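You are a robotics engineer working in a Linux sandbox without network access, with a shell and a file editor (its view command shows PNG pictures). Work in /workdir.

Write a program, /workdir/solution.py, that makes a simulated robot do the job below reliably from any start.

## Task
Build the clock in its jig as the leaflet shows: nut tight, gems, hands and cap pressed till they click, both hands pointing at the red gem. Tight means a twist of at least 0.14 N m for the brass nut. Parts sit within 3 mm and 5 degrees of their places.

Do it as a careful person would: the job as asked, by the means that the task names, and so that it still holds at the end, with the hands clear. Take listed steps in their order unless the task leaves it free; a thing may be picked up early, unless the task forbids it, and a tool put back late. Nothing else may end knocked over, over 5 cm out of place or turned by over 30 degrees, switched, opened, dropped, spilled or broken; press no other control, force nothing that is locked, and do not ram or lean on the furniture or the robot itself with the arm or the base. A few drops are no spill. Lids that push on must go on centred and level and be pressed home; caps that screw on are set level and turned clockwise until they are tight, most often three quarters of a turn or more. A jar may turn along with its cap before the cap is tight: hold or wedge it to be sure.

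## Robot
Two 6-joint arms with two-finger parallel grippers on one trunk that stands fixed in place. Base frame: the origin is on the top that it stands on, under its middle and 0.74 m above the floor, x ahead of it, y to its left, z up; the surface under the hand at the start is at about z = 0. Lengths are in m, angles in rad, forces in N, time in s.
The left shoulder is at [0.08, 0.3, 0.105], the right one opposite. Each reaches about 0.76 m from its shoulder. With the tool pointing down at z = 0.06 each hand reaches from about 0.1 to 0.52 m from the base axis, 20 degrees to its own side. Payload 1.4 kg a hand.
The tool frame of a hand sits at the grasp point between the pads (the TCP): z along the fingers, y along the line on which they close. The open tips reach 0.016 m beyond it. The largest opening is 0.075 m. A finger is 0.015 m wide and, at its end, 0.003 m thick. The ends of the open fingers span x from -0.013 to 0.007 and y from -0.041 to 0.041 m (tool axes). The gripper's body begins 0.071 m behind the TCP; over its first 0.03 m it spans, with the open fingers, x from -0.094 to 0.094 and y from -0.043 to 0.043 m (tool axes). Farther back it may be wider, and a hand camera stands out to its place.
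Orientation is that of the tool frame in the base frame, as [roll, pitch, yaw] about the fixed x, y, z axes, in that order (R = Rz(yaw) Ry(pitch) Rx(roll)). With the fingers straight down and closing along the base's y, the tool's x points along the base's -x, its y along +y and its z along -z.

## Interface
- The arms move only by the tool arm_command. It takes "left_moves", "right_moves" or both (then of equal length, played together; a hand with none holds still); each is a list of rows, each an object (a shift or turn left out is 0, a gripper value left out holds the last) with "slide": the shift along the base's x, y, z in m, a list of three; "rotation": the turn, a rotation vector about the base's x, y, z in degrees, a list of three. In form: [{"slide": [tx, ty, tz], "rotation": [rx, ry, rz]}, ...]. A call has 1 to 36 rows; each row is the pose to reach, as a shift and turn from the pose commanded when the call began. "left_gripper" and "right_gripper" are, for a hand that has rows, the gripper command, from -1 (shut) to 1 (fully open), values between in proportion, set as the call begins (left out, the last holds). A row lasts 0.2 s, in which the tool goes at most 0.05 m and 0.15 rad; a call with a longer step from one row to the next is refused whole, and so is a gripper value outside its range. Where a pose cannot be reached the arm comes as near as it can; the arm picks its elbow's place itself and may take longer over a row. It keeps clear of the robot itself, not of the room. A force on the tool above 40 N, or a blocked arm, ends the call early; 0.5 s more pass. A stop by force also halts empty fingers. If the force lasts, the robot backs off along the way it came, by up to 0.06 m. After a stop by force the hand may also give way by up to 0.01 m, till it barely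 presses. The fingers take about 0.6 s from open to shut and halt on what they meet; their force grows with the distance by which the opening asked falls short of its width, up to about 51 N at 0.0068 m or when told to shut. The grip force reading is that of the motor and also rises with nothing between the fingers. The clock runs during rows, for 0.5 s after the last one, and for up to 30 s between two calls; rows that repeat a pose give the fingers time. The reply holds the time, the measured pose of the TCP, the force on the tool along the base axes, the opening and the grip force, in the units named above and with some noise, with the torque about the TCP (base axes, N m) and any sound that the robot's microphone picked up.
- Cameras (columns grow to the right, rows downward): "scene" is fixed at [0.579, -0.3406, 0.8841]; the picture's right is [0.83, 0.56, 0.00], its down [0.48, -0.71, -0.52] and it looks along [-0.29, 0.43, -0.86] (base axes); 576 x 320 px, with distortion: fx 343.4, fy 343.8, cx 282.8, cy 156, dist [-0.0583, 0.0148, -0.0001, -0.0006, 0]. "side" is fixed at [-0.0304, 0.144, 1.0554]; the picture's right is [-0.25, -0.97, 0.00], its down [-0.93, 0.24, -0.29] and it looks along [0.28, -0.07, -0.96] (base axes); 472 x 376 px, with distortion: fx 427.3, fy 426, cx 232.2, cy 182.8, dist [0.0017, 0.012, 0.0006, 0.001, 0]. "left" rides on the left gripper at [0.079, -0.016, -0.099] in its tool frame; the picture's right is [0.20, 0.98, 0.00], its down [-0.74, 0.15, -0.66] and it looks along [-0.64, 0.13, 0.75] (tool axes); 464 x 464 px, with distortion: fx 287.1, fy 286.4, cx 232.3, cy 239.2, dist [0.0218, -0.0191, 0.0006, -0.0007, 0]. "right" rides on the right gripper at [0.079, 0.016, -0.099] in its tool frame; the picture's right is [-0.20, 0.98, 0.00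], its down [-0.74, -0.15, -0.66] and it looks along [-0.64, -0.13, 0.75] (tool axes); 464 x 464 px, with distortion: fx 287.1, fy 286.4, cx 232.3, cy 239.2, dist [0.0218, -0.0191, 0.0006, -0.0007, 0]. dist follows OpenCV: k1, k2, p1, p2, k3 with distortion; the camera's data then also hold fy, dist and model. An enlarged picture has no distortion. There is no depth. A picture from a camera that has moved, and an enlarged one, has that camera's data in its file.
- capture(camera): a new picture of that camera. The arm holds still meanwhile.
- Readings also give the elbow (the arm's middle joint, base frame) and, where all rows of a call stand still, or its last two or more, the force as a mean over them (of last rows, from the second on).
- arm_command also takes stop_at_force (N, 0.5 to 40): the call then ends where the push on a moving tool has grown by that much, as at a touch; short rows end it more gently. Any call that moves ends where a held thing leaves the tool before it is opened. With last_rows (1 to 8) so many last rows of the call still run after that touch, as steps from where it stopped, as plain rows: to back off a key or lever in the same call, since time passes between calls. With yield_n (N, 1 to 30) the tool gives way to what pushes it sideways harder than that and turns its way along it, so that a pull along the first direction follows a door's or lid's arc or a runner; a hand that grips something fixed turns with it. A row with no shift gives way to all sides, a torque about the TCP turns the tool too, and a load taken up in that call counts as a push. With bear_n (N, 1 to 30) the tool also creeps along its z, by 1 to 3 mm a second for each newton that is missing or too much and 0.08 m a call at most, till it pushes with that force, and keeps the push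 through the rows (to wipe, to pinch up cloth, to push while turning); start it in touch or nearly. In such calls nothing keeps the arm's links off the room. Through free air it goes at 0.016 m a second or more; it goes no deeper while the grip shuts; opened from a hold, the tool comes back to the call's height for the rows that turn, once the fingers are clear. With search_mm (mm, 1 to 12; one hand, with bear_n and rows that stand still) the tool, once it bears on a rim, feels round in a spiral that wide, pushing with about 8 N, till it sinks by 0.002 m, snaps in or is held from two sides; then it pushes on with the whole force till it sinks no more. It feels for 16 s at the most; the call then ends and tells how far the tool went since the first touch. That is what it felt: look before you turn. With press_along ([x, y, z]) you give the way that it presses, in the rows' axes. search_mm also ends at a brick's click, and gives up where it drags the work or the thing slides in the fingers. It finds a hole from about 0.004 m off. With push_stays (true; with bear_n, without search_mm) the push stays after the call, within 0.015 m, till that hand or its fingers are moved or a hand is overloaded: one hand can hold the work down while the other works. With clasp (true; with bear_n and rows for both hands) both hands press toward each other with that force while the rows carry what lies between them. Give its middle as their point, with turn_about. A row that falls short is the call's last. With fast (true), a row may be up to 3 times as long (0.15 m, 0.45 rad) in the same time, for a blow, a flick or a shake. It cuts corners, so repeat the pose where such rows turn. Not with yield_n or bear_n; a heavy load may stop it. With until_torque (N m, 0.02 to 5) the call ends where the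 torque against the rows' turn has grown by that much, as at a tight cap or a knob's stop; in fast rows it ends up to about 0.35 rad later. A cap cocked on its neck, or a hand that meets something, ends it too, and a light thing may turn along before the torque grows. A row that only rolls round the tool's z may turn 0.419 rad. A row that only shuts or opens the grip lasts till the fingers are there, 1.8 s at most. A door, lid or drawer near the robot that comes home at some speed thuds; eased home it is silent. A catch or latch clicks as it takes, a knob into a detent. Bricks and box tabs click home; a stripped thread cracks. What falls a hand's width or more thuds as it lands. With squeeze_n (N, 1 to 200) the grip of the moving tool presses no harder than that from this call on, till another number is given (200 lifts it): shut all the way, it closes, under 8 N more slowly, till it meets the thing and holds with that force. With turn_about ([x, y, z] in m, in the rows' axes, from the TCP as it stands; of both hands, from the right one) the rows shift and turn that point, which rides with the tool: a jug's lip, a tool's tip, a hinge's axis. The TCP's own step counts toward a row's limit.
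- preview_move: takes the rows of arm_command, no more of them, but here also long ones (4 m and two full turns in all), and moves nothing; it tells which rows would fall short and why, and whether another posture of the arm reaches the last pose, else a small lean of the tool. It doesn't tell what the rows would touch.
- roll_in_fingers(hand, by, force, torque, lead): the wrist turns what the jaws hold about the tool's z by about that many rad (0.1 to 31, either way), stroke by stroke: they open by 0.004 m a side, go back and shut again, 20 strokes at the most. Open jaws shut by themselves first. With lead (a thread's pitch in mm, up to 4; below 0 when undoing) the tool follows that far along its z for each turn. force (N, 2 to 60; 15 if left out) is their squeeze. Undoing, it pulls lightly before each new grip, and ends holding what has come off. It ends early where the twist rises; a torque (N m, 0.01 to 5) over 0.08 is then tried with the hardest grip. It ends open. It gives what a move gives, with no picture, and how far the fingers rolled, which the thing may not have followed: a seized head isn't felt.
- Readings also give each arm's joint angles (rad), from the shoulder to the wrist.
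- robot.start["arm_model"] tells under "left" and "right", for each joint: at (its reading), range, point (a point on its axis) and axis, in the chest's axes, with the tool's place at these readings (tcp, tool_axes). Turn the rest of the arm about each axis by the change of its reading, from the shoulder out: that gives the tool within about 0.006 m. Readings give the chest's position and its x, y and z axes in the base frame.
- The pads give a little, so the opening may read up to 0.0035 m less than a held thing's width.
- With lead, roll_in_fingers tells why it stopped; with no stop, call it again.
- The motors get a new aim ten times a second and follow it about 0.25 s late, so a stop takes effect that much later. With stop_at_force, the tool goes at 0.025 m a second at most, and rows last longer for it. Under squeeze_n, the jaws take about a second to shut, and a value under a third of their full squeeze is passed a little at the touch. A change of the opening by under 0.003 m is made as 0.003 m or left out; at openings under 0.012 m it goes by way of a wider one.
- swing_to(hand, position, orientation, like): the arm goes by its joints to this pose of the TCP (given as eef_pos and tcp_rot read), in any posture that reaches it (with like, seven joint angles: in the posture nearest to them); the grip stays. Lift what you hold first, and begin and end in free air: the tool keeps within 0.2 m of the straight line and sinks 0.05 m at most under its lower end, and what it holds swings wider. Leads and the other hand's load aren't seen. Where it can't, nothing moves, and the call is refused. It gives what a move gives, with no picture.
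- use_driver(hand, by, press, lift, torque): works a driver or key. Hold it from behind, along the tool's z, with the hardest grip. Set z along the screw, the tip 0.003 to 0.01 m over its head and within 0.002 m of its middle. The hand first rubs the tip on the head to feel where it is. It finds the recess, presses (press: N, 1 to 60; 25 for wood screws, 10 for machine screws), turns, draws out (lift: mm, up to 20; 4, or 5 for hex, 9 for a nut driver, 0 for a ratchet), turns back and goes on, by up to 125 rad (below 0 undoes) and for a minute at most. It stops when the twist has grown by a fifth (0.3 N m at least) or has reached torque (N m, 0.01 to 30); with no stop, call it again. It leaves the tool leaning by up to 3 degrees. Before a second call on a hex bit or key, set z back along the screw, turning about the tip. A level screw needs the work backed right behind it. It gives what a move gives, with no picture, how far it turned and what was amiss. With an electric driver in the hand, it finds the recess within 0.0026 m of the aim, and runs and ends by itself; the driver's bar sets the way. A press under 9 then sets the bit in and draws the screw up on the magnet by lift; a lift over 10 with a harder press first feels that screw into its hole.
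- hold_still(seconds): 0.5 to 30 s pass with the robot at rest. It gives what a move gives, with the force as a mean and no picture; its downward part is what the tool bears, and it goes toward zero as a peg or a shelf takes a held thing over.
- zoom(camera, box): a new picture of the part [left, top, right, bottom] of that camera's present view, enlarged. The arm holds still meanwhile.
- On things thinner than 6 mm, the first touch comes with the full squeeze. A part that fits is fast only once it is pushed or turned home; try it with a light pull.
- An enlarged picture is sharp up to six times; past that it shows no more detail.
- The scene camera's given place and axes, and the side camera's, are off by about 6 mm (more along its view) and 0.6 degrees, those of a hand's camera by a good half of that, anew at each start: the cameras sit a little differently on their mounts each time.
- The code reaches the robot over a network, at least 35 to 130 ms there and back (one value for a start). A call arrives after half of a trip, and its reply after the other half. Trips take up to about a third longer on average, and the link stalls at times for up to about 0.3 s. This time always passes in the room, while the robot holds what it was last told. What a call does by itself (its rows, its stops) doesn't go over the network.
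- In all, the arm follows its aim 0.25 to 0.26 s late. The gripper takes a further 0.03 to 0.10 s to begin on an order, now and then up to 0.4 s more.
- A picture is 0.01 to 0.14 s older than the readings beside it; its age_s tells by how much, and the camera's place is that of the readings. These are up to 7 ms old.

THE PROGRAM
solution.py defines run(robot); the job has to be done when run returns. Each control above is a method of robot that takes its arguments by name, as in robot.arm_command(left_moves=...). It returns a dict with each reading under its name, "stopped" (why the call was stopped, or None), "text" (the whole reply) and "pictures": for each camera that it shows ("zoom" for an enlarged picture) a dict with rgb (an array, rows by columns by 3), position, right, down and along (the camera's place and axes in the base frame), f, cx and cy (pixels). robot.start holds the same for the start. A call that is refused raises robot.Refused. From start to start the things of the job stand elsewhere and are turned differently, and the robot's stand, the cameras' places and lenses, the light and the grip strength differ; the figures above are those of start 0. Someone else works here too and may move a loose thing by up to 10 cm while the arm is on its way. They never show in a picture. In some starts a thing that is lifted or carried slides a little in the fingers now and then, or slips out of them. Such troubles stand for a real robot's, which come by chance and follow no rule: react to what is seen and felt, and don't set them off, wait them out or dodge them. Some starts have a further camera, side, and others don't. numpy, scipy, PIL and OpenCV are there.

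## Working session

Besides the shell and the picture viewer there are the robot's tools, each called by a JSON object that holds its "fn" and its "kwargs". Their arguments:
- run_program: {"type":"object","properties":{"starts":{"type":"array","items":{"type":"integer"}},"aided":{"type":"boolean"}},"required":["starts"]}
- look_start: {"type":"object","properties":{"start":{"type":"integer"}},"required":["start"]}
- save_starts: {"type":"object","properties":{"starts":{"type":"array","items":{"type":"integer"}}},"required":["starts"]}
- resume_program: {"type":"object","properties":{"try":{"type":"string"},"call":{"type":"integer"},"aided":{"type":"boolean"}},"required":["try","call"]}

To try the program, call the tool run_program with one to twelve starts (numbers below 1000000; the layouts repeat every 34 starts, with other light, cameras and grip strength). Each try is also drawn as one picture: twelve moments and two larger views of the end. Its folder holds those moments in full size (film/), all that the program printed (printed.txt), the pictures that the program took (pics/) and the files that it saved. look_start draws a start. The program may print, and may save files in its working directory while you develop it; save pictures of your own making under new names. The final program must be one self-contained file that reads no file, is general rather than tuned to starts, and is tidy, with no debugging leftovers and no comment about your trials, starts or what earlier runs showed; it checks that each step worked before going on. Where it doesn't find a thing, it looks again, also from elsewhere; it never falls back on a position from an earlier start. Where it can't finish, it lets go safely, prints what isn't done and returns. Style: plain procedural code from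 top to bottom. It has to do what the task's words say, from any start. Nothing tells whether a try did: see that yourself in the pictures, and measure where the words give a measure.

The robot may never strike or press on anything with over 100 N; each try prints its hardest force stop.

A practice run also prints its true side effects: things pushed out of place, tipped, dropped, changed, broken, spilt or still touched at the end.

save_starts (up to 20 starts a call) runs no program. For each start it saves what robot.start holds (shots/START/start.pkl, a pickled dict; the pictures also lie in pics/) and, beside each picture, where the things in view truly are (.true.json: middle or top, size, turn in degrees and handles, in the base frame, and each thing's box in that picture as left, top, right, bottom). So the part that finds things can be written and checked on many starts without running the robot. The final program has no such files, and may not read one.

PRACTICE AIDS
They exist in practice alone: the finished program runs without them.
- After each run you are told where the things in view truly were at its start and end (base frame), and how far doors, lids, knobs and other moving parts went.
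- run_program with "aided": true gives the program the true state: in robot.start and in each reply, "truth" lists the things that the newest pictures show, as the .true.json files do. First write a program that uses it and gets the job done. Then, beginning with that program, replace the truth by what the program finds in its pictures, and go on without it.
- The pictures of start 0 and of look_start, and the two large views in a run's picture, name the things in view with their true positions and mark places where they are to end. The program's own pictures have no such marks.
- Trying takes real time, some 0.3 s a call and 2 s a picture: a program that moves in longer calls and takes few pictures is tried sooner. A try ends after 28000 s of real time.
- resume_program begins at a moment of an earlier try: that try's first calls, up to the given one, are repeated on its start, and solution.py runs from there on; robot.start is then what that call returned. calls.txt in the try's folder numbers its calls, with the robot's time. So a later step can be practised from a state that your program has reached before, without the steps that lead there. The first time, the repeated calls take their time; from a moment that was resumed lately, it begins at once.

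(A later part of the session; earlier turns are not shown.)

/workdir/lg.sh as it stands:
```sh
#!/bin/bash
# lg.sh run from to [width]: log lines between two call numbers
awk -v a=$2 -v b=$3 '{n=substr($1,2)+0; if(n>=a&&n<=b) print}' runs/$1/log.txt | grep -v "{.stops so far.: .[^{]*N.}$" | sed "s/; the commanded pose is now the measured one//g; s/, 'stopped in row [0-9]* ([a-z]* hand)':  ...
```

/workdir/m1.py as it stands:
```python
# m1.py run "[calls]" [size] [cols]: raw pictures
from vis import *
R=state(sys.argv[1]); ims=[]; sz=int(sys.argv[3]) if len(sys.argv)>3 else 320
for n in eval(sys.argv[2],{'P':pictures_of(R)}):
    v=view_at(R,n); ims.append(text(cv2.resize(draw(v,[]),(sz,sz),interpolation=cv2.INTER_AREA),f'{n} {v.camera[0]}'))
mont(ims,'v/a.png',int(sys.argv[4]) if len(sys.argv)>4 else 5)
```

```bash
cd /workdir && cat src/60_plan.py src/70_handle.py
```

```text
# ---------------------------------------------------------------- choosing grasps

# Width between the pads, and how high over the part's underside the finger tips end, in mm; the squeeze in N.
GRIPS = {"movement": (8, 19, 200), "rubber washer": (23.3, -2.5, 7), "steel washer": (22, -2.5, 20), "nut": (22, 1, 200),
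         "hour hand": (14, 2.4, 200), "minute hand": (14, 2.4, 200), "cap": (13, 2.2, 200), **dict.fromkeys(GEMS, (16, 2.3, 200))}
HOVER, NEAR_BODY = 0.022, 0.22
ON_FLOOR = 3  # mm higher than that for a washer that lies flat: the tips then rest on its floor, and must be level to hold it
BLADE_IN_SIGHT = {"left": 5, "right": -5}  # degrees from straight ahead at which the camera sees a blade between the fingers

failed_picks = []


def width_of(kind):
    return GRIPS[kind][0] * MM


def hover(kind):
    """How far over its grasp the fingers are clear of the part."""
    return HOVER + 0.018 * (kind == "movement")


def open_gap(kind, spare=9):
    return width_of(kind) + (spare + 5 * (kind == "movement")) * MM


def grasp(kind, azimuth, lean, higher):
    """A pose of the tool in the part's frame."""
    R = hand_turn(azimuth, lean)
    across, depth = 0.0, 3.5 * MM
    if abs(lean) < 38 * DEG:
        across = np.clip(8 * np.sin(lean), -3, 3) * MM
        depth = (waist(kind)[2] - GRIPS[kind][1] * MM - (6.25 * MM - abs(across)) * abs(np.sin(lean))) / np.cos(lean)
    return pose(R, waist(kind) - R @ [0.25 * MM + across, 0, 0.016 - depth + higher])


def strain(hand, T, rise, margin, care=7):
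    """How awkward it is to hold T and to rise from it; infinite where the joints have less than margin left.

    care: how much it counts that the arm gets unsteady when it is stretched.
    """
    (q, low), (_, high) = joints_for(hand, T), joints_for(hand, shifted(T, rise * UP))
    room = min(low, high)
    stretched, cramped = np.linalg.norm((T[:3, 3] - ARM_BASE[hand])[:2]) - 0.44, 0.2 - np.linalg.norm(from_foot(T))
    return np.inf if room < margin else 2 * max(0.3 - room, 0) + 0.06 * abs(q[5]) + 0.15 * abs(q[4]) + care * max(stretched, 0) + 12 * max(cramped, 0)


def ways_to_pick(thing, room, rough):
    """Yields the grasps that can be reached, the easiest first. Rough ones take a tilted part as if it stood upright."""
    kind, T = thing.kind, thing.T
    if kind not in POINTED:
        T = pose(turn(UP * np.arctan2(T[1, 2], T[0, 2])) @ turn([0, tilt_of(T), 0]), T[:3, 3])
    frame = by_waist(kind, np.eye(3), centre(thing) - 3 * MM * UP) if rough else T
    heights = (0, 1, 2, 4, 5) if rough else (-2.5, 0, 1, 2, ON_FLOOR) if "washer" in kind else (0, 1, 2)
    failed = [pick for pick in failed_picks if np.linalg.norm(pick.T[:3, 3] - centre(thing)) < 0.03]
    ways = []
    for azimuth in (-15, -5, 5, 15, 165, 180, 195) if "hand" in kind else range(0, 360, 15):
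        for lean in range(-180, 180, 5):
            R = frame[:3, :3] @ hand_turn(azimuth * DEG, lean * DEG)
            if R[2, 2] < -np.cos(41 * DEG) and abs(R[2, 1]) < 0.2:
                G = frame @ grasp(kind, azimuth * DEG, lean * DEG, 0)
                for hand in HANDS:
                    cost = strain(hand, G, hover(kind), 0.06) + abs(lean) * DEG + 0.3 * tilt_of(-R) + 3 * abs(R[2, 1])
                    cost += 2 * hidden(room.fine, (G @ mount(hand))[:3, 3] + HOVER * UP, centre(thing)[None])[0]
                    if "hand" in kind:
                        cost += abs(lean) * DEG + 1.5 * abs(np.sin((azimuth + BLADE_IN_SIGHT[hand]) * DEG))
                    if np.linalg.norm((tool(hand) - G)[:3, 3]) < 0.05:
                        cost += 0.4 * np.linalg.norm(difference(tool(hand), G)[:3]) - 0.4
                    cost += sum(0.2 + 0.4 * (np.linalg.norm(difference(pick.T, G)[:3]) < 0.5) for pick in failed if pick.hand == hand)
                    ways += [(cost + max(0.4 * higher, 0.1 * higher) + 0.25 * abs(lean) * (higher == ON_FLOOR) + 0.04 * (15 - spare), hand, azimuth, lean, higher, spare)
                             for higher in heights for spare in (15, 9, 6) if cost < np.inf]
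    for cost, hand, azimuth, lean, higher, spare in sorted(ways):
        G, gap = frame @ grasp(kind, azimuth * DEG, lean * DEG, higher * MM), open_gap(kind, spare + 2 * rough)
        if fits(room, G, gap):
            yield Record(cost=cost, hand=hand, T=G, gap=gap, inside=inverse(G) @ T, lean=lean * DEG, rough=rough, higher=higher,
                         key=(hand, lean, azimuth * (rough or kind in POINTED)))


def way_to_set(hand, kind, inside, step, room, margin):
    """The easiest pose of the tool that puts the held part in one of the step's free seats, or None."""
    if tilt_of(-inside) > 38 * DEG:
        return None
    ways = []
    for seat in step.seats:
        for spin in [0] if kind in POINTED else range(0, 360, 10):
            spun = seat @ level((0, 0, 0), spin * DEG)
            T = step.host.T @ spun @ inverse(inside)
            ways.append(Record(cost=strain(hand, T, step.entry + 0.012, margin, 10 if kind in GEMS else 20), seat=seat, spun=spun, T=T))
    for way in sorted(ways, key=lambda way: way.cost):
        if way.cost < np.inf and fits(room, shifted(way.T, (step.drop + 4 * MM) * UP), open_gap(kind)):
            return way
    return None


def free_spots(thing):
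    """Free places that both arms reach, each with a cost.

    Gems and the cap go between the holes of the tray if they can. So does the steel washer, which hardly shows on the table.
    """
    def ranked(spots, margin):
        spots = spots[height_at(height_map(all_but(thing), margin), spots) < spots[:, 2] + MM]
        left, right = (np.linalg.norm(spots - ARM_BASE[hand], axis=1) for hand in HANDS)
        crowded = height_at(height_map(all_but(thing), 0.024), spots) > spots[:, 2] + MM
        chosen = []
        for spot in spots[np.argsort(np.maximum(left, right - 0.04) + np.maximum(0.18 - spots[:, 0], 0) + 0.04 * crowded)]:
            if len(chosen) < 6 and all(np.linalg.norm(spot - rest) > 0.035 for rest in chosen):
                chosen.append(spot)
        return [(0.05 * ((rank - thing.laid) % len(chosen)), spot) for rank, spot in enumerate(chosen)]

    on_table = ranked([0.29, 0.0, 0] + grid([0.15, 0.3, 0], 0.01), 0.04)
    if thing.kind not in TUMBLING + ("steel washer",) or not all_of("tray"):
        return on_table
    spots = [(x * MM, y * MM, 0) for x in (-20, 20) for y in (-40, 0, 40)] if thing.kind in TUMBLING else grid([0.04, 0.06, 0], 0.01)
    return ranked(placed(the("tray").T, spots + TRAY_TOP * UP), 0.012) + [(cost + 6, spot) for cost, spot in on_table[:2]]


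def way_to_lay(hand, kind, inside, spots, room, margin):
    """A pose of the tool that lays the held part down in a way in which it rests, as upright as can be and handy for the left arm."""
    ways = []
    for lean in np.arange(-45, 46, 1.5) * DEG:
        leaned = hand_turn(0, lean) @ inside[:3, :3]
        tilt = tilt_of(leaned)
        unrest = np.abs(tilt - np.array(SMALL["red gem" if kind in GEMS else kind]) * DEG).min()
        for cost, spot in spots if unrest < (4 if kind in GEMS else 55 if "washer" in kind else 30) * DEG else ():
            for heading in bearing_of(hand, spot) + np.arange(-105, 106, 15) * DEG:
                R = turn(UP * heading) @ leaned
                ahead = yaw_of(R) if kind in POINTED else np.arctan2(-R[1, 2], -R[0, 2])
                unhandy = abs(wrap(ahead - bearing_of("left", spot))) * (0.6 if kind in POINTED else 0.3 * np.sin(tilt))
                ways.append((cost + 2 * tilt + 4 * unrest + 0.3 * abs(lean) + unhandy, spot, R))
    best = None
    for cost, spot, R in sorted(ways, key=lambda way: way[0]):
        if best and cost > best.cost:
            break
        T = by_waist(kind, R, spot * [1, 1, 0] + UP * waist_height(kind, R, spot[2], spot)) @ inverse(inside)
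        cost += strain(hand, T, HOVER, margin)
        if cost < (best.cost if best else np.inf) and height_at(room.fine, placed(T @ inside, corners_of(kind))).max() < spot[2] + MM:
            if fits(room, shifted(T, (3 if "washer" in kind else 1) * MM * UP), open_gap(kind)):
                best = Record(cost=cost, T=T)
    return best


def is_allowed(hand, T):
    """Asks whether the robot would let the hand come down to T, where that is near its body."""
    if T[0, 3] > NEAR_BODY:
        return True
    if np.linalg.norm((tool(partner(hand)) - T)[:3, 3]) < 0.1:
        return False
    T = shifted(T, -3 * MM * unit(from_foot(T)))
    rows = as_rows([difference(as_read(hand, at), read_pose[hand]) for at in way_to(hand, shifted(T, HOVER * UP), None, 0.3) + [T]])
    return "would meet" not in call("preview_move", **{hand + "_moves": rows})["text"]


def best_pick(thing, step, room, rough):
    """A grasp that takes the part straight to a seat, else one that lays it down handier, else None."""
    picks, best, endings, asked = [], None, {}, {}

    def allowed(pick):
        way = (pick.hand, *pick.T[:3, :3].round(2).flat)
        if way not in asked:
            asked[way] = is_allowed(pick.hand, pick.T)
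        return asked[way]

    for pick in ways_to_pick(thing, room, rough):
        if best and pick.cost > best.total:
            break
        picks.append(pick)
        if abs(pick.lean) < 33 * DEG and thing.kind != "gem" and not rough:
            if pick.key not in endings:
                endings[pick.key] = way_to_set(pick.hand, thing.kind, pick.inside, step, room, 0.08)
            pick.total, pick.direct = pick.cost + (endings[pick.key].cost if endings[pick.key] else np.inf), True
            if pick.total < (best.total if best else np.inf) and allowed(pick):
                best = pick
    if best and best.total < 1.6:
        return best
    spots, tried = free_spots(thing), set()
    for pick in picks:
        if pick.key not in tried and len(tried) < 8 and allowed(pick):
            tried.add(pick.key)
            laying = way_to_lay(pick.hand, thing.kind, pick.inside, spots, room, 0.06)
            total = 1.0 + rough + 2 * ("washer" in thing.kind) + 0.5 * (pick.cost + laying.cost) if laying else np.inf
            if total < (best.total if best else np.inf):
                best = Record(**{**vars(pick), "total": total, "direct": False})
    return best


def plan(thing, step):
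    """The best grasp, asking less of it and of the room round the hand where there is none."""
    for margin in (10 * MM, 3 * MM):
        room = room_around(all_but(thing), margin)
        pick = best_pick(thing, step, room, False) or thing.kind in TUMBLING and best_pick(thing, step, room, True)
        if pick:
            return pick
    return None


# ---------------------------------------------------------------- picking up and laying down

STILL = [np.zeros(6)]
holding = {hand: None for hand in HANDS}
depth_errors = {hand: [] for hand in HANDS}  # how far from its true place the camera has seen a gripped part, in the tool frame


def gap_of(hand):
    return reading[hand + "_finger_gap"]


def set_gap(hand, gap, squeeze=200):
    return command(hand, STILL * 3, gap=gap, squeeze_n=squeeze)


def press(hand, force, search=None, rows=10):
    """Bears down, with a search after feeling round for a way in."""
    options = {"search_mm": search} if search else {}
    command(hand, STILL * (4 if search else rows), bear_n=force, press_along=[0, 0, -1], **options)


def span_of(kind):
    """The middle of the part in its own frame, and how far it reaches from there."""
    corners = corners_of(kind)
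    middle = (corners.min(0) + corners.max(0)) / 2
    return middle, np.linalg.norm(corners - middle, axis=1).max()


def inspect(hand, thing):
    """Takes a close look at a resting part. Returns whether it is there."""
    (middle, span), floors = span_of(thing.kind), floor_map()
    for reach in (0.013, 0.026):
        view = close_up(hand, placed(thing.T, middle), span + reach + 0.003)
        found = examine(view, thing, reach, floors)
        twins = [twin for twin in all_but(thing) if found and twin.kind in TUMBLING and np.linalg.norm(centre(twin) - centre(found)) < 0.011]
        if found and not any(twin.fixed for twin in twins):
            log("inspect", hand, found.kind, found.T, "q", found.quality, "s", found.score, "moved", (centre(found) - centre(thing)) / MM, "sunk", found.sunk / MM)
            if not (found.kind == "gem" and thing.kind in GEMS and tilt_of(found.T) > 45 * DEG):
                thing.kind = found.kind
            trim[hand] += found.sunk
            thing.T = shifted(found.T, found.sunk * UP)
            for twin in twins:
                forget(twin)
            return True
        log("inspect failed", thing.kind, found and (found.quality, found.score))
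    return False


def note_neighbours(view):
    """Takes the place of the tray as this view shows it, and notes the parts that are new."""
    for tray in all_of("tray"):
        if (tray.T[:3, 3] - view.eye) @ view.T[:3, 2] > 0.02 and share_in_sight(view, SHAPES["tray"], tray.T) > 0.25:
            found = fit([view], SHAPES["tray"], tray.T, [0.5 * DEG, 0.5 * DEG, 2 * DEG, 5 * MM, 5 * MM, 2 * MM], 7 * MM)
            tray.T = flat_at(found.T, 0) if found.quality > 0.55 else tray.T
    find_small([view])


def look_alikes(kind):
    return [kind, "gem"] if kind in TUMBLING else [kind]


def look_for(thing, within):
    """Looks round the place where a part has gone from."""
    forget(thing)
    search(look_alikes(thing.kind), centre(thing), within=within)


def look_afresh(thing):
    """Forgets a part and its loose neighbours, and notes them anew from nearby."""
    for rest in loose(*SMALL):
        if np.linalg.norm(centre(rest) - centre(thing)) < 0.05:
            forget(rest)
    look_for(thing, 0.08)


def look_for_fallen(thing):
    fallen.update(look_alikes(thing.kind))
    look_for(thing, 0.15)


def reach_for(hand, T):
    miss = difference(T, tool(hand))
    if np.linalg.norm(miss[3:]) > 0.015 or np.linalg.norm(miss[:3]) > 12 * DEG:
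        park(partner(hand))
        travel(hand, T, holding[hand])
    settle(hand, T, 4 * MM, 4 * MM)


def shut_on(hand, kind, doubt):
    """Shuts gently, so that a part that is met badly doesn't shoot off, and then with the part's squeeze. Returns whether it is gripped."""
    hardest = GRIPS[kind][2]
    for squeeze in sorted({7, hardest}):
        set_gap(hand, 0.0, squeeze)
        log("gap", kind, squeeze, gap_of(hand) / MM)
        if not (-3.8 if squeeze == hardest else -2.4) * MM - doubt / 3 < gap_of(hand) - width_of(kind) < 1.5 * MM + doubt:
            return False
    return True


def come_down(hand, T):
    """Takes the fingers down round a part. Tips that meet the floor when they are nearly there rest on it lightly."""
    settle(hand, shifted(T, 0.012 * UP), 2 * MM, 5 * MM)
    try:
        return settle(hand, T, 1.6 * MM, 0.9 * MM)
    except Trouble:
        if np.linalg.norm((tool(hand) - T)[:3, 3]) > 4 * MM:
            raise
    press(hand, 1)
    return True


def pick_up(thing, pick, step):
    """Grips and lifts the part. Returns how it is held, or None where it isn't as it was thought to be."""
    kind = thing.kind
    for _ in range(4):
        hand = pick.hand
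        log("plan", kind, thing.T, hand, pick.T, "lean", pick.lean / DEG, "direct", pick.direct, "rough", pick.rough, pick.total, "gap", pick.gap / MM)
        if opening[hand] != pick.gap:
            set_gap(hand, pick.gap)
        reach_for(hand, shifted(pick.T, hover(kind) * UP))
        if not inspect(hand, thing):
            false_sightings.append(centre(thing))
            look_for(thing, 0.12)
            return None
        if kind in TUMBLING and centre(thing)[2] < TRAY_TOP:
            note_neighbours(take(hand))
            log("things", len(things))
        better = plan(thing, step)
        if thing.kind != kind or better is None:
            return None
        vars(pick).update(vars(better))
        miss = difference(shifted(pick.T, hover(kind) * UP), tool(hand))
        if pick.hand == hand and np.linalg.norm(miss[3:]) < 9 * MM and np.linalg.norm(miss[:3]) < 12 * DEG:
            break
    else:
        return None
    if opening[hand] != pick.gap:
        set_gap(hand, pick.gap)
    arrived = come_down(hand, pick.T)
    if arrived and pick.higher == ON_FLOOR:
        press(hand, 2)
    log("arrived", arrived, dm(difference(pick.T, tool(hand))))
    if not (arrived and shut_on(hand, kind, 2.5 * MM * pick.rough)):
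        set_gap(hand, pick.gap)
        rise(hand, hover(kind))
        return None
    inside = inverse(tool(hand)) @ thing.T
    squared = turn_onto(inside[:3, 2], inside[:3, 2] * [1, pick.rough, 1]) @ inside[:3, :3]
    holding[hand] = Record(hand=hand, thing=thing, pick=pick, direct=pick.direct, slid=False, error=np.median(depth_errors[hand] or [np.zeros(3)], axis=0),
                           inside=by_waist(kind, squared, placed(inside, waist(kind)) * [1, 0, 1]))
    rise(hand, HOVER)
    check_grip(holding[hand])
    return holding[hand]


def still_held(held):
    """The movement may also hang by the thinner parts of its shaft."""
    return gap_of(held.hand) > (0.5 * MM if held.thing.kind == "movement" else width_of(held.thing.kind) - 4.5 * MM)


def check_grip(held):
    """Looks how the part sits in the fingers now. Returns how clearly that shows, from 0 to 1."""
    hand, kind = held.hand, held.thing.kind
    if not still_held(held):
        raise Trouble(f"the {kind} slipped out of the fingers")
    if kind == "movement" and gap_of(hand) < 5.5 * MM and not held.slid:
        held.inside, held.direct, held.slid = held.inside @ pose(None, -0.02 * UP), False, True
        raise Trouble("the movement has slid down in the fingers")
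    middle, span = span_of(kind)
    view = close_up(hand, placed(tool(hand) @ held.inside, middle), span + 0.008)
    expected = view.tool @ by_waist(kind, held.inside[:3, :3], (placed(held.inside, waist(kind)) + held.error) * [1, 0, 1])
    slack = [1 * DEG, 3 * DEG, 5 * DEG if kind in POINTED else 1 * DEG, 1.5 * MM, 0.15 * MM, 2 * MM]
    found = fit_small(view, kind, expected, slack, 1.2 * MM, view.tool[:3, :3])
    if found.quality < 0.5 or np.linalg.norm(centre(found) - placed(expected, waist(kind))) > 1.5 * MM:
        starts = [by_waist(kind, turn(view.tool[:3, 1] * tip * DEG) @ expected[:3, :3], placed(expected, waist(kind)) + view.tool[:3, :3] @ [x * MM, 0, z * MM])
                  for tip, x, z in ((0, -2.5, 0), (0, 2.5, 0), (0, 0, 2.5), (0, 0, -2.5), (-10, 0, 0), (10, 0, 0), (-22, 0, 0), (22, 0, 0))]
        starts += [T for _, T in overlay(view, kind, [expected] + starts[4:], 6 * MM)[:2]]
        others = [fit_small(view, kind, T, slack, 1.5 * MM, view.tool[:3, :3], expected) for T in starts]
        found = max([found] + others, key=lambda found: found.quality + 0.2 * found.score - 12 * np.linalg.norm(centre(found) - placed(expected, waist(kind))))
    log("in hand", kind, "q", found.quality, "s", found.score, dm(difference(inverse(view.tool) @ found.T, held.inside)), placed(inverse(view.tool) @ found.T, waist(kind)) / MM)
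    if found.quality > 0.35:
        held.inside = shifted(inverse(view.tool) @ found.T, -held.error)
    held.thing.T = view.tool @ held.inside
    return found.quality


def let_go(held, height):
    held.thing.T = tool(held.hand) @ held.inside
    holding[held.hand] = None
    set_gap(held.hand, open_gap(held.thing.kind))
    rise(held.hand, height)


def lay_down(held):
    """Sets the part down gently on a free spot, or else where it came from."""
    hand, thing = held.hand, held.thing
    room = room_around(all_but(thing))
    way = way_to_lay(hand, thing.kind, held.inside, free_spots(thing), room, 0.02) or held.pick
    log("lay", way.T, way.T @ held.inside)
    thing.laid += 1
    reach_for(hand, shifted(way.T, HOVER * UP))
    check_grip(held)
    settle(hand, shifted(way.T, 6 * MM * UP), 2.5 * MM, 2 * MM)
    press(hand, 2)
    log("laid", dm(difference(tool(hand), way.T)), tool(hand) @ held.inside, reading[hand + "_contact_force"])
    let_go(held, hover(thing.kind))
    if not inspect(hand, thing):
        look_for(thing, 0.12)


def find_another(kinds):
    """Searches the table. Where that shows nothing, the part may have been taken for something else, so it starts afresh."""
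    near = the("base").T[:3, 3] + [-0.12, -0.05, 0]
    if search(kinds, near, surveyed if "movement" in kinds else ()):
        return
    false_sightings.clear()
    fallen.update(kinds)
    things[:] = [thing for thing in things if thing.fixed or thing.kind not in SMALL]
    if not search(kinds, near, spacing=0.26):
        raise Trouble(f"no {kinds[0]} was found")


def fetch(kind, step):
    """Finds a part of this kind and takes it so that it can go straight to a seat, laying it over if need be."""
    kinds = look_alikes(kind)
    for _ in range(10):
        if not loose(*kinds):
            find_another(kinds)
        if min(centre(thing)[0] for thing in loose(*kinds)) < NEAR_BODY + 0.02:
            for hand in HANDS:
                park(hand)
        plans = [(pick, thing) for thing in loose(*kinds) if (pick := plan(thing, step))]
        if not plans:
            false_sightings.append(centre(loose(*kinds)[0]))
            look_afresh(loose(*kinds)[0])
            continue
        pick, thing = min(plans, key=lambda entry: entry[0].total + 5 * (entry[1].kind != kind))
        try:
            held = pick_up(thing, pick, step)
        finally:
            if not any(holding.values()):
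                failed_picks.append(pick)
        if held and held.direct:
            return held
        if held:
            lay_down(held)
    raise Trouble(f"the {kind} could not be gripped")


def recover(keep):
    """After a mishap: lifts the hands, lays down what they hold unless it is to be kept, and looks for what fell."""
    for hand in HANDS:
        held = holding[hand]
        if held and not still_held(held):
            holding[hand], held.thing.T = None, tool(hand) @ held.inside
            set_gap(hand, open_gap(held.thing.kind))
        if tool(hand)[2, 3] < 0.11:
            rise(hand, 0.03)
        if held and not holding[hand]:
            look_for_fallen(held.thing)
        elif held and not (keep and held.direct):
            lay_down(held)
```

```bash
cd /workdir && cat src/20_arm.py src/37_moving.py src/90_job.py
```

```text
# ---------------------------------------------------------------- the arms

ARM_BASE = {"left": np.array([0.06, 0.3, 0.0]), "right": np.array([0.06, -0.3, 0.0])}
SHOULDER_OUT, SHOULDER_UP = 0.02, 0.105
LINKS, FOREARM_RISE = np.array([0.2640, 0.2522, 0.0740]), 1.8110
WRIST_IN_TOOL = np.array([-0.044, 0.0, -0.1663])
FINGERS_DOWN = np.diag([-1.0, 1.0, -1.0])
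JOINT_LOW = np.array([-2.5, -1.536, 0.035, -1.536, -1.536, -2.059])
JOINT_HIGH = np.array([2.5, 2.059, 3.054, 1.536, 1.536, 2.059])
FULL_GAP = 0.075

robot = None
reading = {}
read_pose = {}
arm_error = {hand: np.zeros(12) for hand in HANDS}  # of the six joints, then the turn and shift of the arm's foot
trim = {hand: 0.0 for hand in HANDS}  # how much higher the tool is than that says, where it stands now
opening = {hand: FULL_GAP for hand in HANDS}
sounds = []


def partner(hand):
    return HANDS[1 - HANDS.index(hand)]


def forward(q):
    """The tool's pose from the arm's foot. q: bearing, shoulder, elbow, wrist pitch, swing, roll."""
    rises = np.array([np.pi / 2 - q[1], FOREARM_RISE - q[1] - q[2], np.pi / 2 - q[1] - q[2] - q[3]])
    out, up = SHOULDER_OUT + LINKS @ np.cos(rises), SHOULDER_UP + LINKS @ np.sin(rises)
    R = turn(UP * q[0]) @ turn([0, q[1] + q[2] + q[3] - np.pi, 0]) @ turn([q[4], 0, 0]) @ turn(UP * q[5]) @ FINGERS_DOWN
    return pose(R, [out * np.cos(q[0]), out * np.sin(q[0]), up] - R @ WRIST_IN_TOOL)


def backward(T):
    """The joint angles for a pose from the arm's foot, and the room left before the elbow is nearly straight."""
    upper, fore, link = LINKS
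    wrist = placed(T, WRIST_IN_TOOL)
    bearing = np.arctan2(wrist[1], wrist[0])
    R = turn(-UP * bearing) @ T[:3, :3] @ FINGERS_DOWN
    pitch, swing, roll = np.arctan2(R[0, 2], R[2, 2]), -np.arcsin(np.clip(R[1, 2], -1, 1)), np.arctan2(R[1, 0], R[1, 1])
    out = np.hypot(wrist[0], wrist[1]) - SHOULDER_OUT + link * np.sin(pitch)
    up = wrist[2] - SHOULDER_UP + link * np.cos(pitch)
    span = np.hypot(out, up)
    at_shoulder = np.arccos(np.clip((upper ** 2 + span ** 2 - fore ** 2) / (2 * upper * span), -1, 1))
    at_wrist = np.arccos(np.clip((fore ** 2 + span ** 2 - upper ** 2) / (2 * fore * span), -1, 1))
    shoulder = np.pi / 2 - np.arctan2(up, out) - at_shoulder
    elbow = FOREARM_RISE - np.pi / 2 + at_shoulder + at_wrist
    stretch = at_shoulder + at_wrist - 0.3 - 10 * max(span - upper - fore, 0)
    return np.array([bearing, shoulder, elbow, pitch + np.pi - shoulder - elbow, swing, roll]), stretch


def foot_of(hand, error):
    return nudged(pose(None, ARM_BASE[hand]), error[6:])


def pose_at(hand, q):
    """Where the tool truly is when the motors stand at q."""
    return shifted(foot_of(hand, arm_error[hand]) @ forward(q + arm_error[hand][:6]), trim[hand] * UP)


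def joints_for(hand, T):
    """The motor angles that put the tool at T, and the room left to their limits (below 0: out of reach)."""
    q, stretch = backward(inverse(foot_of(hand, arm_error[hand])) @ shifted(T, -trim[hand] * UP))
    q -= arm_error[hand][:6]
    return q, min(np.min(q - JOINT_LOW), np.min(JOINT_HIGH - q), stretch)


def motor_angles(hand, read):
    return backward(shifted(read, -ARM_BASE[hand]))[0]


def as_read(hand, T):
    return shifted(forward(joints_for(hand, T)[0]), ARM_BASE[hand])


def take_readings(reply):
    reading.update({key: value for key, value in reply.items() if key.startswith(HANDS)})
    for hand in HANDS:
        if hand + "_eef_pos" in reply:
            read_pose[hand] = pose(Rotation.from_euler("xyz", reply[hand + "_tcp_rot"]).as_matrix(), reply[hand + "_eef_pos"])


def tool(hand):
    return pose_at(hand, motor_angles(hand, read_pose[hand]))


def hand_turn(heading, lean=0.0, side=0.0):
    """Fingers down with the camera looking along heading, then leaned ahead and aside."""
    return turn(UP * heading) @ turn([side, 0, 0]) @ turn([0, -lean, 0]) @ FINGERS_DOWN


def call(control, **arguments):
    try:
        reply = getattr(robot, control)(**arguments)
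    except robot.Refused as refusal:
        raise Trouble(f"{control} was refused: {refusal}")
    take_readings(reply)
    sounds.append(str(reply.get("heard")))
    return reply


def as_rows(steps):
    return [{"rotation": (np.asarray(s[:3]) / DEG).tolist(), "slide": np.asarray(s[3:], float).tolist()} for s in steps]


def command(hand, steps, gap=None, **options):
    """One arm_command. Each step is a turn and a shift from the present pose."""
    if gap is not None:
        opening[hand] = gap
        options[hand + "_gripper"] = float(np.clip(2 * gap / FULL_GAP - 1, -1, 1))
    reply = call("arm_command", **{hand + "_moves": as_rows(steps)}, **options)
    if reply["stopped"] and not options.keys() & {"bear_n", "until_torque", "stop_at_force"}:
        raise Trouble(reply["stopped"])
    return reply


def between(A, B, stride, twist):
    """Poses on the straight way from A to B, A left out."""
    d = difference(B, A)
    count = int(np.ceil(max(np.linalg.norm(d[3:]) / stride, np.linalg.norm(d[:3]) / twist, 1)))
    return [nudged(A, d * (i + 1) / count) for i in range(count)]


def follow(hand, poses, stride=0.04, rest=2, **options):
    """Takes the tool through these true poses."""
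    way = [read_pose[hand]]
    for T in poses:
        way += between(way[-1], as_read(hand, T), stride, 0.38 if options.get("fast") else 0.13)
    way += way[-1:] * rest
    for first in range(0, len(way) - 1, 36):
        reply = command(hand, [difference(T, way[first]) for T in way[first + 1:first + 37]], **options)
        if reply["stopped"]:
            break
    return reply




# ---------------------------------------------------------------- moving clear of things

SHOULDER = np.eye(6)[1]
LIFTS = (0, 0.06, 0.12, 0.2, 0.3, 0.45)
lenses = {}


def corners_of(kind):
    return np.concatenate([piece.points for piece in SHAPES[kind]])


def gripper_points(gap):
    """Points on the finger ends and on the rest of the gripper, in the tool frame."""
    half = gap / 2 / MM
    ends = [(x, side * (half + y), z) for z, heel, thick in ((16, -6, 3), (9, -11.6, 4.2), (2, -17.3, 5.4), (-11.3, -28, 7.7))
            for x in np.linspace(heel, 6.5, 4) for y in (0, thick) for side in (1, -1)]
    rest = [(x, side * (half + y), z) for x, y, z in ((-53, 13, -35), (-23, 15, -35), (7, 17, -35), (7, 27, -58), (-23, 20, -58), (-53, 13, -58), (-94, 4, -62))
            for side in (1, -1)]
    rest += [(-96, y, -55) for y in (-43, -25, 0, 25, 43)]
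    rest += [(x, side * y, z) for x, y in ((-94, 25), (-70, 43), (-44, 43), (-18, 43), (8, 43), (45, 20)) for side in (1, 0, -1) for z in (-71, -86, -101)]
    rest += [(x, y, z) for x in (78, 95, 112) for y in (-33, 0, 33) for z in (-98, -115, -132)]
    rest += [(x, y, z) for x in (-82, -63, -44, -25, -6) for y in (-40, 0, 40) for z in (-120, -140, -160, -180, -200)]
    return np.array(ends) * MM, np.array(rest) * MM


def clearance(heights, points):
    return np.min(points[..., 2] - height_at(heights, points))


def room_around(among, margin=10 * MM):
    return Record(fine=height_map(among, 1.5 * MM), wide=height_map(among, margin))


def fits(room, T, gap):
    ends, rest = gripper_points(gap)
    return clearance(room.fine, placed(T, ends)) > 0.3 * MM and clearance(room.wide, placed(T, rest)) > 4 * MM


def joint_way(hand, corners, step):
    way = []
    for a, b in zip(corners, corners[1:]):
        count = int(np.ceil(np.abs(b - a).max() / step))
        way += [pose_at(hand, a + (b - a) * (i + 1) / count) for i in range(count)]
        way += way[-1:]
    return way


def from_foot(T):
    """The way to the fingers from the middle of the zone that the robot keeps free round its nearer foot."""
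    return placed(T, [0, 0, -0.02]) - [0, np.sign(T[1, 3]) * 0.3, 0]


def clear_of_foot(T):
    """Two poses that lead from T away from the robot's foot if it is close to that: straight up, then outward."""
    short = max(0.195 - np.linalg.norm(from_foot(T)), 0)
    return shifted(T, short * UP), shifted(T, short * (UP + unit(from_foot(T) * [1, 1, 0])))


def way_to(hand, T, held, step):
    """Poses that lead to T by the joints, lifted at the shoulder as far as it takes to pass over everything."""
    leaving, arriving = clear_of_foot(tool(hand)), clear_of_foot(T)
    first, last = joints_for(hand, leaving[1])[0], joints_for(hand, arriving[1])[0]
    points = np.concatenate(gripper_points(opening[hand]) + ((placed(held.inside, corners_of(held.thing.kind)),) if held else ()))
    heights = height_map([thing for thing in things if not held or thing is not held.thing], 15 * MM)
    best = (-np.inf, None)
    for up, down in sorted(((a, b) for a in LIFTS for b in LIFTS), key=sum):
        corners = [first, first - up * SHOULDER, last - down * SHOULDER, last]
        clear = min(clearance(heights, placed(at, points)) for at in [pose_at(hand, corners[1])] + joint_way(hand, corners[1:3], 0.04))
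        best = max(best, (clear, corners), key=lambda entry: entry[0])
        if clear > 15 * MM:
            break
    return [*leaving, *joint_way(hand, best[1], step), arriving[0], T]


def travel(hand, T, held=None):
    trim[hand] = 0.0
    follow(hand, way_to(hand, T, held, 0.09), rest=1)
    if np.linalg.norm((tool(hand) - T)[:3, 3]) > 0.035:
        raise Trouble(f"the {hand} hand does not get to its aim")


def settle(hand, T, aside, height):
    """Takes up what the soft joints leave undone. Every move scatters a little, so it asks less with each try."""
    for moves in range(10):
        miss = difference(T, tool(hand))
        if np.linalg.norm(miss / [3 * DEG, 3 * DEG, 3 * DEG, aside, aside, height]) < 1.1 ** moves:
            return True
        if moves > 2 and np.linalg.norm(miss[3:]) > 12 * MM:
            raise Trouble(f"the {hand} hand does not get to its aim")
        follow(hand, [T], 0.01)
        if np.linalg.norm(reading[hand + "_contact_force"]) > 20:
            raise Trouble(f"something is in the way of the {hand} hand")
    return False


def rise(hand, height):
    """Goes straight up, as far as the arm can."""
    while height > 0 and joints_for(hand, shifted(tool(hand), height * UP))[1] < -0.1:
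        height -= 5 * MM
    follow(hand, [shifted(tool(hand), height * UP)], 0.012)


def park(hand):
    q = np.array([90 * DEG if hand == "left" else -90 * DEG, 0.15, 1.45, 1.35, 0, 0])
    if np.abs(joints_for(hand, tool(hand))[0] - q).max() > 0.2:
        travel(hand, pose_at(hand, q))


def bearing_of(hand, point):
    return np.arctan2(*(point - ARM_BASE[hand])[1::-1])


def viewpoint(hand, point, room, distance=0.22, aside=0.0):
    """A tool pose from which the hand's camera sees the point clear of the fingers, or None."""
    poses = []
    for lean in np.arange(-10, 61, 10) * DEG:
        for heading in np.arange(-100, 101, 20) * DEG:
            for away in np.array([1, 0.85, 1.2, 1.4]) * distance:
                R = hand_turn(bearing_of(hand, point) + heading, lean)
                T = pose(R, point - R @ placed(mount(hand), away * unit(np.array([0, -0.4, 1]))))
                screened = hidden(room.fine, (T @ mount(hand))[:3, 3], point[None] + 0.015 * UP)[0]
                poses.append((abs(heading - aside) + 1.5 * abs(lean) + 2 * abs(away / distance - 1) + 2 * screened, T))
    for _, T in sorted(poses, key=lambda entry: entry[0]):
        if joints_for(hand, T)[1] > 0.06 and np.linalg.norm(from_foot(T)) > 0.2 and fits(room, shifted(T, -0.02 * UP), FULL_GAP):
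            return T
    return None


def take(hand, box=None):
    picture = call("capture", camera=hand)["pictures"][hand] if box is None else call("zoom", camera=hand, box=box)["pictures"]["zoom"]
    return view_of(hand, picture)


def close_up(hand, point, radius):
    """An enlarged picture of what lies within radius of the point."""
    lens, size = lenses[hand], lenses[hand].size
    lens.T = tool(hand) @ mount(hand)
    lens.eye = lens.T[:3, 3]
    half = int(np.clip(radius / pixel_size(lens, point), size.min() / 12, size.min() / 2))
    middle = np.clip(project(lens, point), half, size - half).astype(int)
    return take(hand, [int(edge) for edge in (*(middle - half), *(middle + half))])


# ---------------------------------------------------------------- the job

GEM_HOURS = {"red gem": (12,), "blue gem": (3, 6, 9), "green gem": (1, 4, 7, 10), "pink gem": (2, 5, 8, 11)}
JOB = ["movement", "rubber washer", "dial", "steel washer", "nut",
       *[kind for kind, hours in GEM_HOURS.items() for _ in hours], "hour hand", "minute hand", "cap"]
# On what a part goes, how it is lowered and checked, and in mm: how high its seat is on that, how far over the seat it enters, and is let go.
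SEATS = {
    "movement": ("base", lower_movement, movement_is_in, 20, 20, 0),
    "rubber washer": ("base", lower_washer, washer_is_down, 36, 39, 21),
    "steel washer": ("dial", lower_washer, washer_is_down, 4, 31, 13),
    "nut": ("dial", lower_nut, nut_is_on, 6, 29, 6),
    **dict.fromkeys(GEM_HOURS, ("dial", press_in, has_clicked, 4, 4, 0)),
    "hour hand": ("dial", press_in, points_at_twelve, 14, 20.5, 0),
    "minute hand": ("dial", press_in, points_at_twelve, 22, 12.5, 0),
    "cap": ("dial", press_in, has_clicked, 30, 4.5, 0),
}


def step_for(kind):
    host, lower, is_home, height, entry, drop = SEATS[kind]
    places = [turn(-UP * hour * np.pi / 6) @ [GEM_RING, 0, 0] for hour in GEM_HOURS[kind]] if kind in GEM_HOURS else [np.zeros(3)]
    seats = [level(place + height * MM * UP) for place in places]
    taken = [thing.T[:3, 3] for thing in all_of(kind) if thing.fixed]
    seats = [seat for seat in seats if all(np.linalg.norm((the(host).T @ seat)[:3, 3] - place) > 0.01 for place in taken)]
    return Record(host=the(host), seats=seats, entry=entry * MM, drop=drop * MM, lower=lower, is_home=is_home)


def do(item):
    if item == "dial":
        fit_dial()
    else:
        install(item, step_for(item))
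    if item == "nut":
        checkpoint("nut on")
        tighten_nut()


def clear_hands():
    """Lays down what is still held and takes both hands away from the clock."""
    for hand in sorted(HANDS, key=lambda hand: (holding[hand] is None, hand == "left")):
        try:
            if tool(hand)[2, 3] < 0.1:
                rise(hand, 0.04)
            if holding[hand] and still_held(holding[hand]):
                lay_down(holding[hand])
            park(hand)
        except Trouble as trouble:
            print(f"{hand} hand: {trouble}")


def run(given):
    global robot
    robot = given
    take_readings(robot.start)
    left_to_do = list(JOB)
    try:
        survey()
        checkpoint("survey")
        while left_to_do:
            do(left_to_do[0])
            checkpoint(left_to_do[0])
            left_to_do.pop(0)
    except Trouble as trouble:
        print(f"Stopped, because {trouble}.")
        log("STOPPED", trouble)
    clear_hands()
    print("Not done: " + ", ".join(flaws + left_to_do) if flaws + left_to_do else "The clock is built.")
```

```bash
cd /workdir && ./lg.sh 042_start62 1095 1160 220 | head -70; ls runs/042_start62 | head -20
```

```text
[1098 2578s] inspect right minute hand (479.3 -84.4 14.7 y-91.2 t0.4) q 0.87 s 0.85 moved [5.4,-4.9,-3.3] sunk 3.34
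[1098 2579s] plan minute hand (479.3 -84.4 18.0 y-91.2 t0.4) right (479.3 -84.0 36.4 y-76.2 t179.6) lean 0.0 direct False rough False 1.35 gap 29.0
[1100 2580s] inspect right minute hand (479.2 -84.1 16.9 y-91.2 t0.5) q 0.79 s 0.77 moved [-0.1,0.3,-1.2] sunk 1.18
[1109 2588s] arrived True r[0.1,-0.1,0.0] s[0.2,0.6,0.9]
[1110 2590s] gap minute hand 7 12.6
[1111 2591s] gap minute hand 200 12.0
[1113 2594s] in hand minute hand q 0.8 s 0.68 r[-0.2,2.0,6.7] s[-0.2,-0.1,-1.9] [-0.6,-0.1,10.9]
[1113 2594s] lay (170.9 18.9 16.0 y-49.0 t175.5) (169.9 20.1 1.2 y-70.6 t2.6)
[1116 2608s] in hand minute hand q 0.78 s 0.67 r[-0.1,2.9,1.0] s[1.7,0.1,-0.3] [0.9,-0.0,10.6]
[1117 2611s] TROUBLE minute hand something is in the way of the right hand
[1118 2614s] lay (170.4 -20.6 17.4 y-51.4 t171.0) (169.8 -19.8 2.8 y-74.1 t4.2)
[1120 2619s] in hand minute hand q 0.86 s 0.66 r[0.2,1.6,-0.6] s[-0.2,0.0,-2.8] [0.6,0.0,7.9]
[1121 2621s] TROUBLE minute hand something is in the way of the right hand
[1122 2623s] lay (170.8 -21.0 17.6 y-51.4 t166.5) (169.7 -19.6 5.8 y-73.6 t7.1)
[1125 2628s] in hand minute hand q 0.82 s 0.55 r[0.1,2.3,0.2] s[0.3,0.0,-0.5] [0.8,0.0,7.4]
[1126 2630s] TROUBLE minute hand something is in the way of the right hand
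[1127 2632s] lay (140.8 38.9 17.9 y-58.2 t163.5) (139.7 40.5 6.6 y-80.6 t7.8)
[1129 2636s] in hand minute hand q 0.77 s 0.66 r[0.1,2.5,-0.1] s[0.2,0.0,-0.1] [0.8,0.1,7.3]
[1131 2639s] TROUBLE minute hand something is in the way of the right hand
[1132 2641s] lay (140.8 -1.3 16.8 y-59.9 t162.0) (139.8 0.4 5.6 y-82.1 t6.8)
[1134 2645s] in hand minute hand q 0.76 s 0.67 r[-0.3,3.1,0.3] s[0.2,0.0,-0.1] [0.8,0.1,7.3]
[1135 2647s] TROUBLE minute hand something is in the way of the right hand
[1136 2649s] lay (161.5 68.6 17.8 y-45.1 t157.5) (159.6 70.4 6.8 y-67.6 t8.2)
[1138 2653s] in hand minute hand q 0.67 s 0.53 r[-1.4,6.7,0.8] s[0.2,0.1,1.3] [0.5,0.1,8.7]
[1141 2658s] TROUBLE minute hand something is in the way of the right hand
[1141 2658s] STOPPED the minute hand could not be set in
[1142 2660s] lay (172.5 17.2 17.3 y-49.0 t151.5) (169.6 20.3 5.4 y-71.7 t7.7)
[1145 2665s] in hand minute hand q 0.67 s 0.39 r[-0.1,10.9,-0.2] s[1.6,-0.1,-2.6] [1.4,-0.1,6.5]
calls.txt
film
film.png
log.txt
pics
printed.txt
rec.pkl
solution.py
state_102.pkl
state_1023.pkl
state_1093.pkl
state_136.pkl
state_139.pkl
state_168.pkl
state_200.pkl
state_260.pkl
state_317.pkl
state_359.pkl
state_405.pkl
state_43.pkl
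```

```bash
cd /workdir && python3 m1.py 042_start62 "[1098,1100,1113,1116,1120,1129]" 420 3; ls runs/042_start62/film; tail -12 runs/042_start62/printed.txt | cut -c1-300
```

```text
00_0s.png
01_51s.png
02_109s.png
03_187s.png
04_301s.png
05_421s.png
06_654s.png
07_911s.png
08_1128s.png
09_1326s.png
10_1646s.png
11_1896s.png
green gem: the green gem cannot reach its seat as it is held
minute hand: something is in the way of the right hand
minute hand: something is in the way of the right hand
minute hand: something is in the way of the right hand
minute hand: something is in the way of the right hand
minute hand: something is in the way of the right hand
minute hand: something is in the way of the right hand
Stopped, because the minute hand could not be set in.
right hand: something is in the way of the right hand
Not done: minute hand, cap
```

View /workdir/v/a.png

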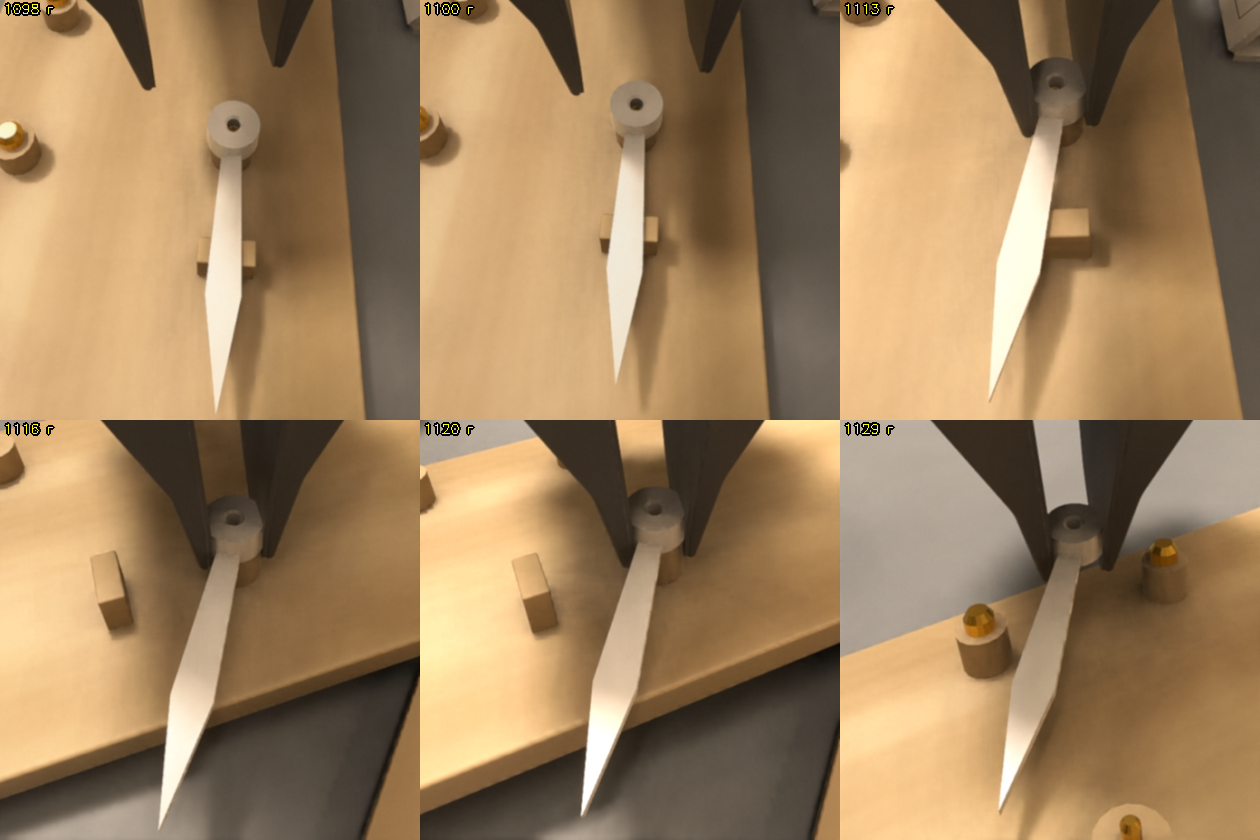

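```bash
cd /workdir && cat u4.py; cat z7.py; python3 z7.py 042_start62 1100 1118 | cut -c1-220
```

```text
# u4.py run kind x y calls : truth of the nearest such thing
from vis import *
R=Replay(sys.argv[1]); kind=sys.argv[2]; p=np.array([float(sys.argv[3]),float(sys.argv[4])])*MM; last=None
for n in range(int(sys.argv[5]),int(sys.argv[6])+1):
    r=R.calls[n-1][2]
    tr=[t for t in (r.get('truth') or []) if kind in t['name']] if isinstance(r,dict) else []
    if tr:
        t=min(tr,key=lambda t:np.linalg.norm(np.array(t['centre'][:2])-p)); s=(t['name'],t['centre'],t['yaw'],t['tilt'])
        if s!=last: print(n,*s)
        last=s
# z7.py run from to: commanded vs. done
from vis import *
R=Replay(sys.argv[1]); begin(R.start); prev={}
for n in range(max(int(sys.argv[2])-15,1),int(sys.argv[3])+1):
    c=R.calls[n-1]; r=c[2]
    if c[0]=='arm_command' and isinstance(r,dict):
        take_readings(r); h='left' if 'left_moves' in c[1] else 'right'; p=read_pose[h][:3,3]/MM
        if n>=int(sys.argv[2]): print(n,h[0],len(c[1][h+'_moves']),'ask',np.round(np.array(c[1][h+'_moves'][-1]['slide'])/MM,1),'did',np.round(p-prev.get(h,p),1),'at',np.round(p,1),'F',r[h+'_contact_force'],'gap',round(r[h+'_finger_gap']*1000,1),{k:v for k,v in c[1].items() if k in('bear_n','squeeze_n')} or '',r.get('heard') or '', (r['stopped'] or '')[28:70])
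        prev[h]=p
1101 r 4 ask [ -0.6  -1.5 -11.3] did [ -2.   -3.4 -15. ] at [479.8 -86.5  41.6] F [3.9, 2.8, 0.6] gap 28.5   
1102 r 3 ask [1.4 1.9 3.7] did [0.8 1.8 2.5] at [480.6 -84.7  44.1] F [2.6, 0.8, -0.1] gap 28.5   
1103 r 4 ask [  0.6   0.1 -10.8] did [ 0.1 -0.1 -9.6] at [480.7 -84.8  34.5] F [4.7, 2.5, 0.2] gap 28.5   
1104 r 3 ask [ 0.5  0.2 -1.2] did [ 0.5 -0.1  0.1] at [481.2 -84.9  34.6] F [0.0, 0.2, -1.4] gap 28.5   
1105 r 3 ask [-0.   0.3 -1.3] did [2.3 2.3 0.7] at [483.5 -82.6  35.3] F [-4.6, -3.1, -1.1] gap 28.5   
1106 r 3 ask [-2.3 -2.  -2. ] did [-2.4 -3.4 -3.2] at [481.1 -86.   32.1] F [0.7, 1.0, -0.5] gap 28.5   
1107 r 3 ask [0.1 1.4 1.2] did [0.7 2.4 3.5] at [481.8 -83.6  35.6] F [-4.2, -2.7, -0.9] gap 28.5   
1108 r 3 ask [-0.6 -1.  -2.3] did [-2.7 -2.9 -5.6] at [479.1 -86.5  30. ] F [2.8, 1.7, 0.0] gap 28.5   
1109 r 3 ask [2.1 1.9 3.3] did [1.9 1.3 2.4] at [481.  -85.2  32.4] F [-1.0, -0.2, -1.0] gap 28.5   
1110 r 3 ask [0. 0. 0.] did [-0.4  0.6 -0.8] at [480.6 -84.6  31.6] F [4.0, 2.9, 0.7] gap 12.6 {'squeeze_n': 7}  
1111 r 3 ask [0. 0. 0.] did [ 0.3 -0.5  0.1] at [480.9 -85.1  31.7] F [3.5, 2.8, 0.0] gap 12.0 {'squeeze_n': 200}  
1112 r 4 ask [ 0.  -0.1 22. ] did [ 2.5  1.9 26.1] at [483.4 -83.2  57.8] F [-4.7, -3.4, -2.4] gap 12.0   
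1114 r 20 ask [-314.4  101.9  -17.6] did [-315.1   98.2  -16.2] at [168.3  15.   41.6] F [0.3, -0.2, 2.7] gap 12.0   
1115 r 3 ask [ 0.7  3.7 -1.4] did [ 0.9 -0.4 -0.9] at [169.2  14.6  40.7] F [-1.1, -3.2, 6.1] gap 12.0   
1117 r 4 ask [ -0.3   4.3 -16.5] did [-0.9 -1.9 -8.7] at [168.3  12.7  32. ] F [-2.7, -1.2, 27.2] gap 12.0   
1118 r 5 ask [ 0.2 -0.3 29.9] did [ 2.  13.7 16.5] at [170.3  26.4  48.5] F [0.2, 0.1, -1.8] gap 12.0   
```

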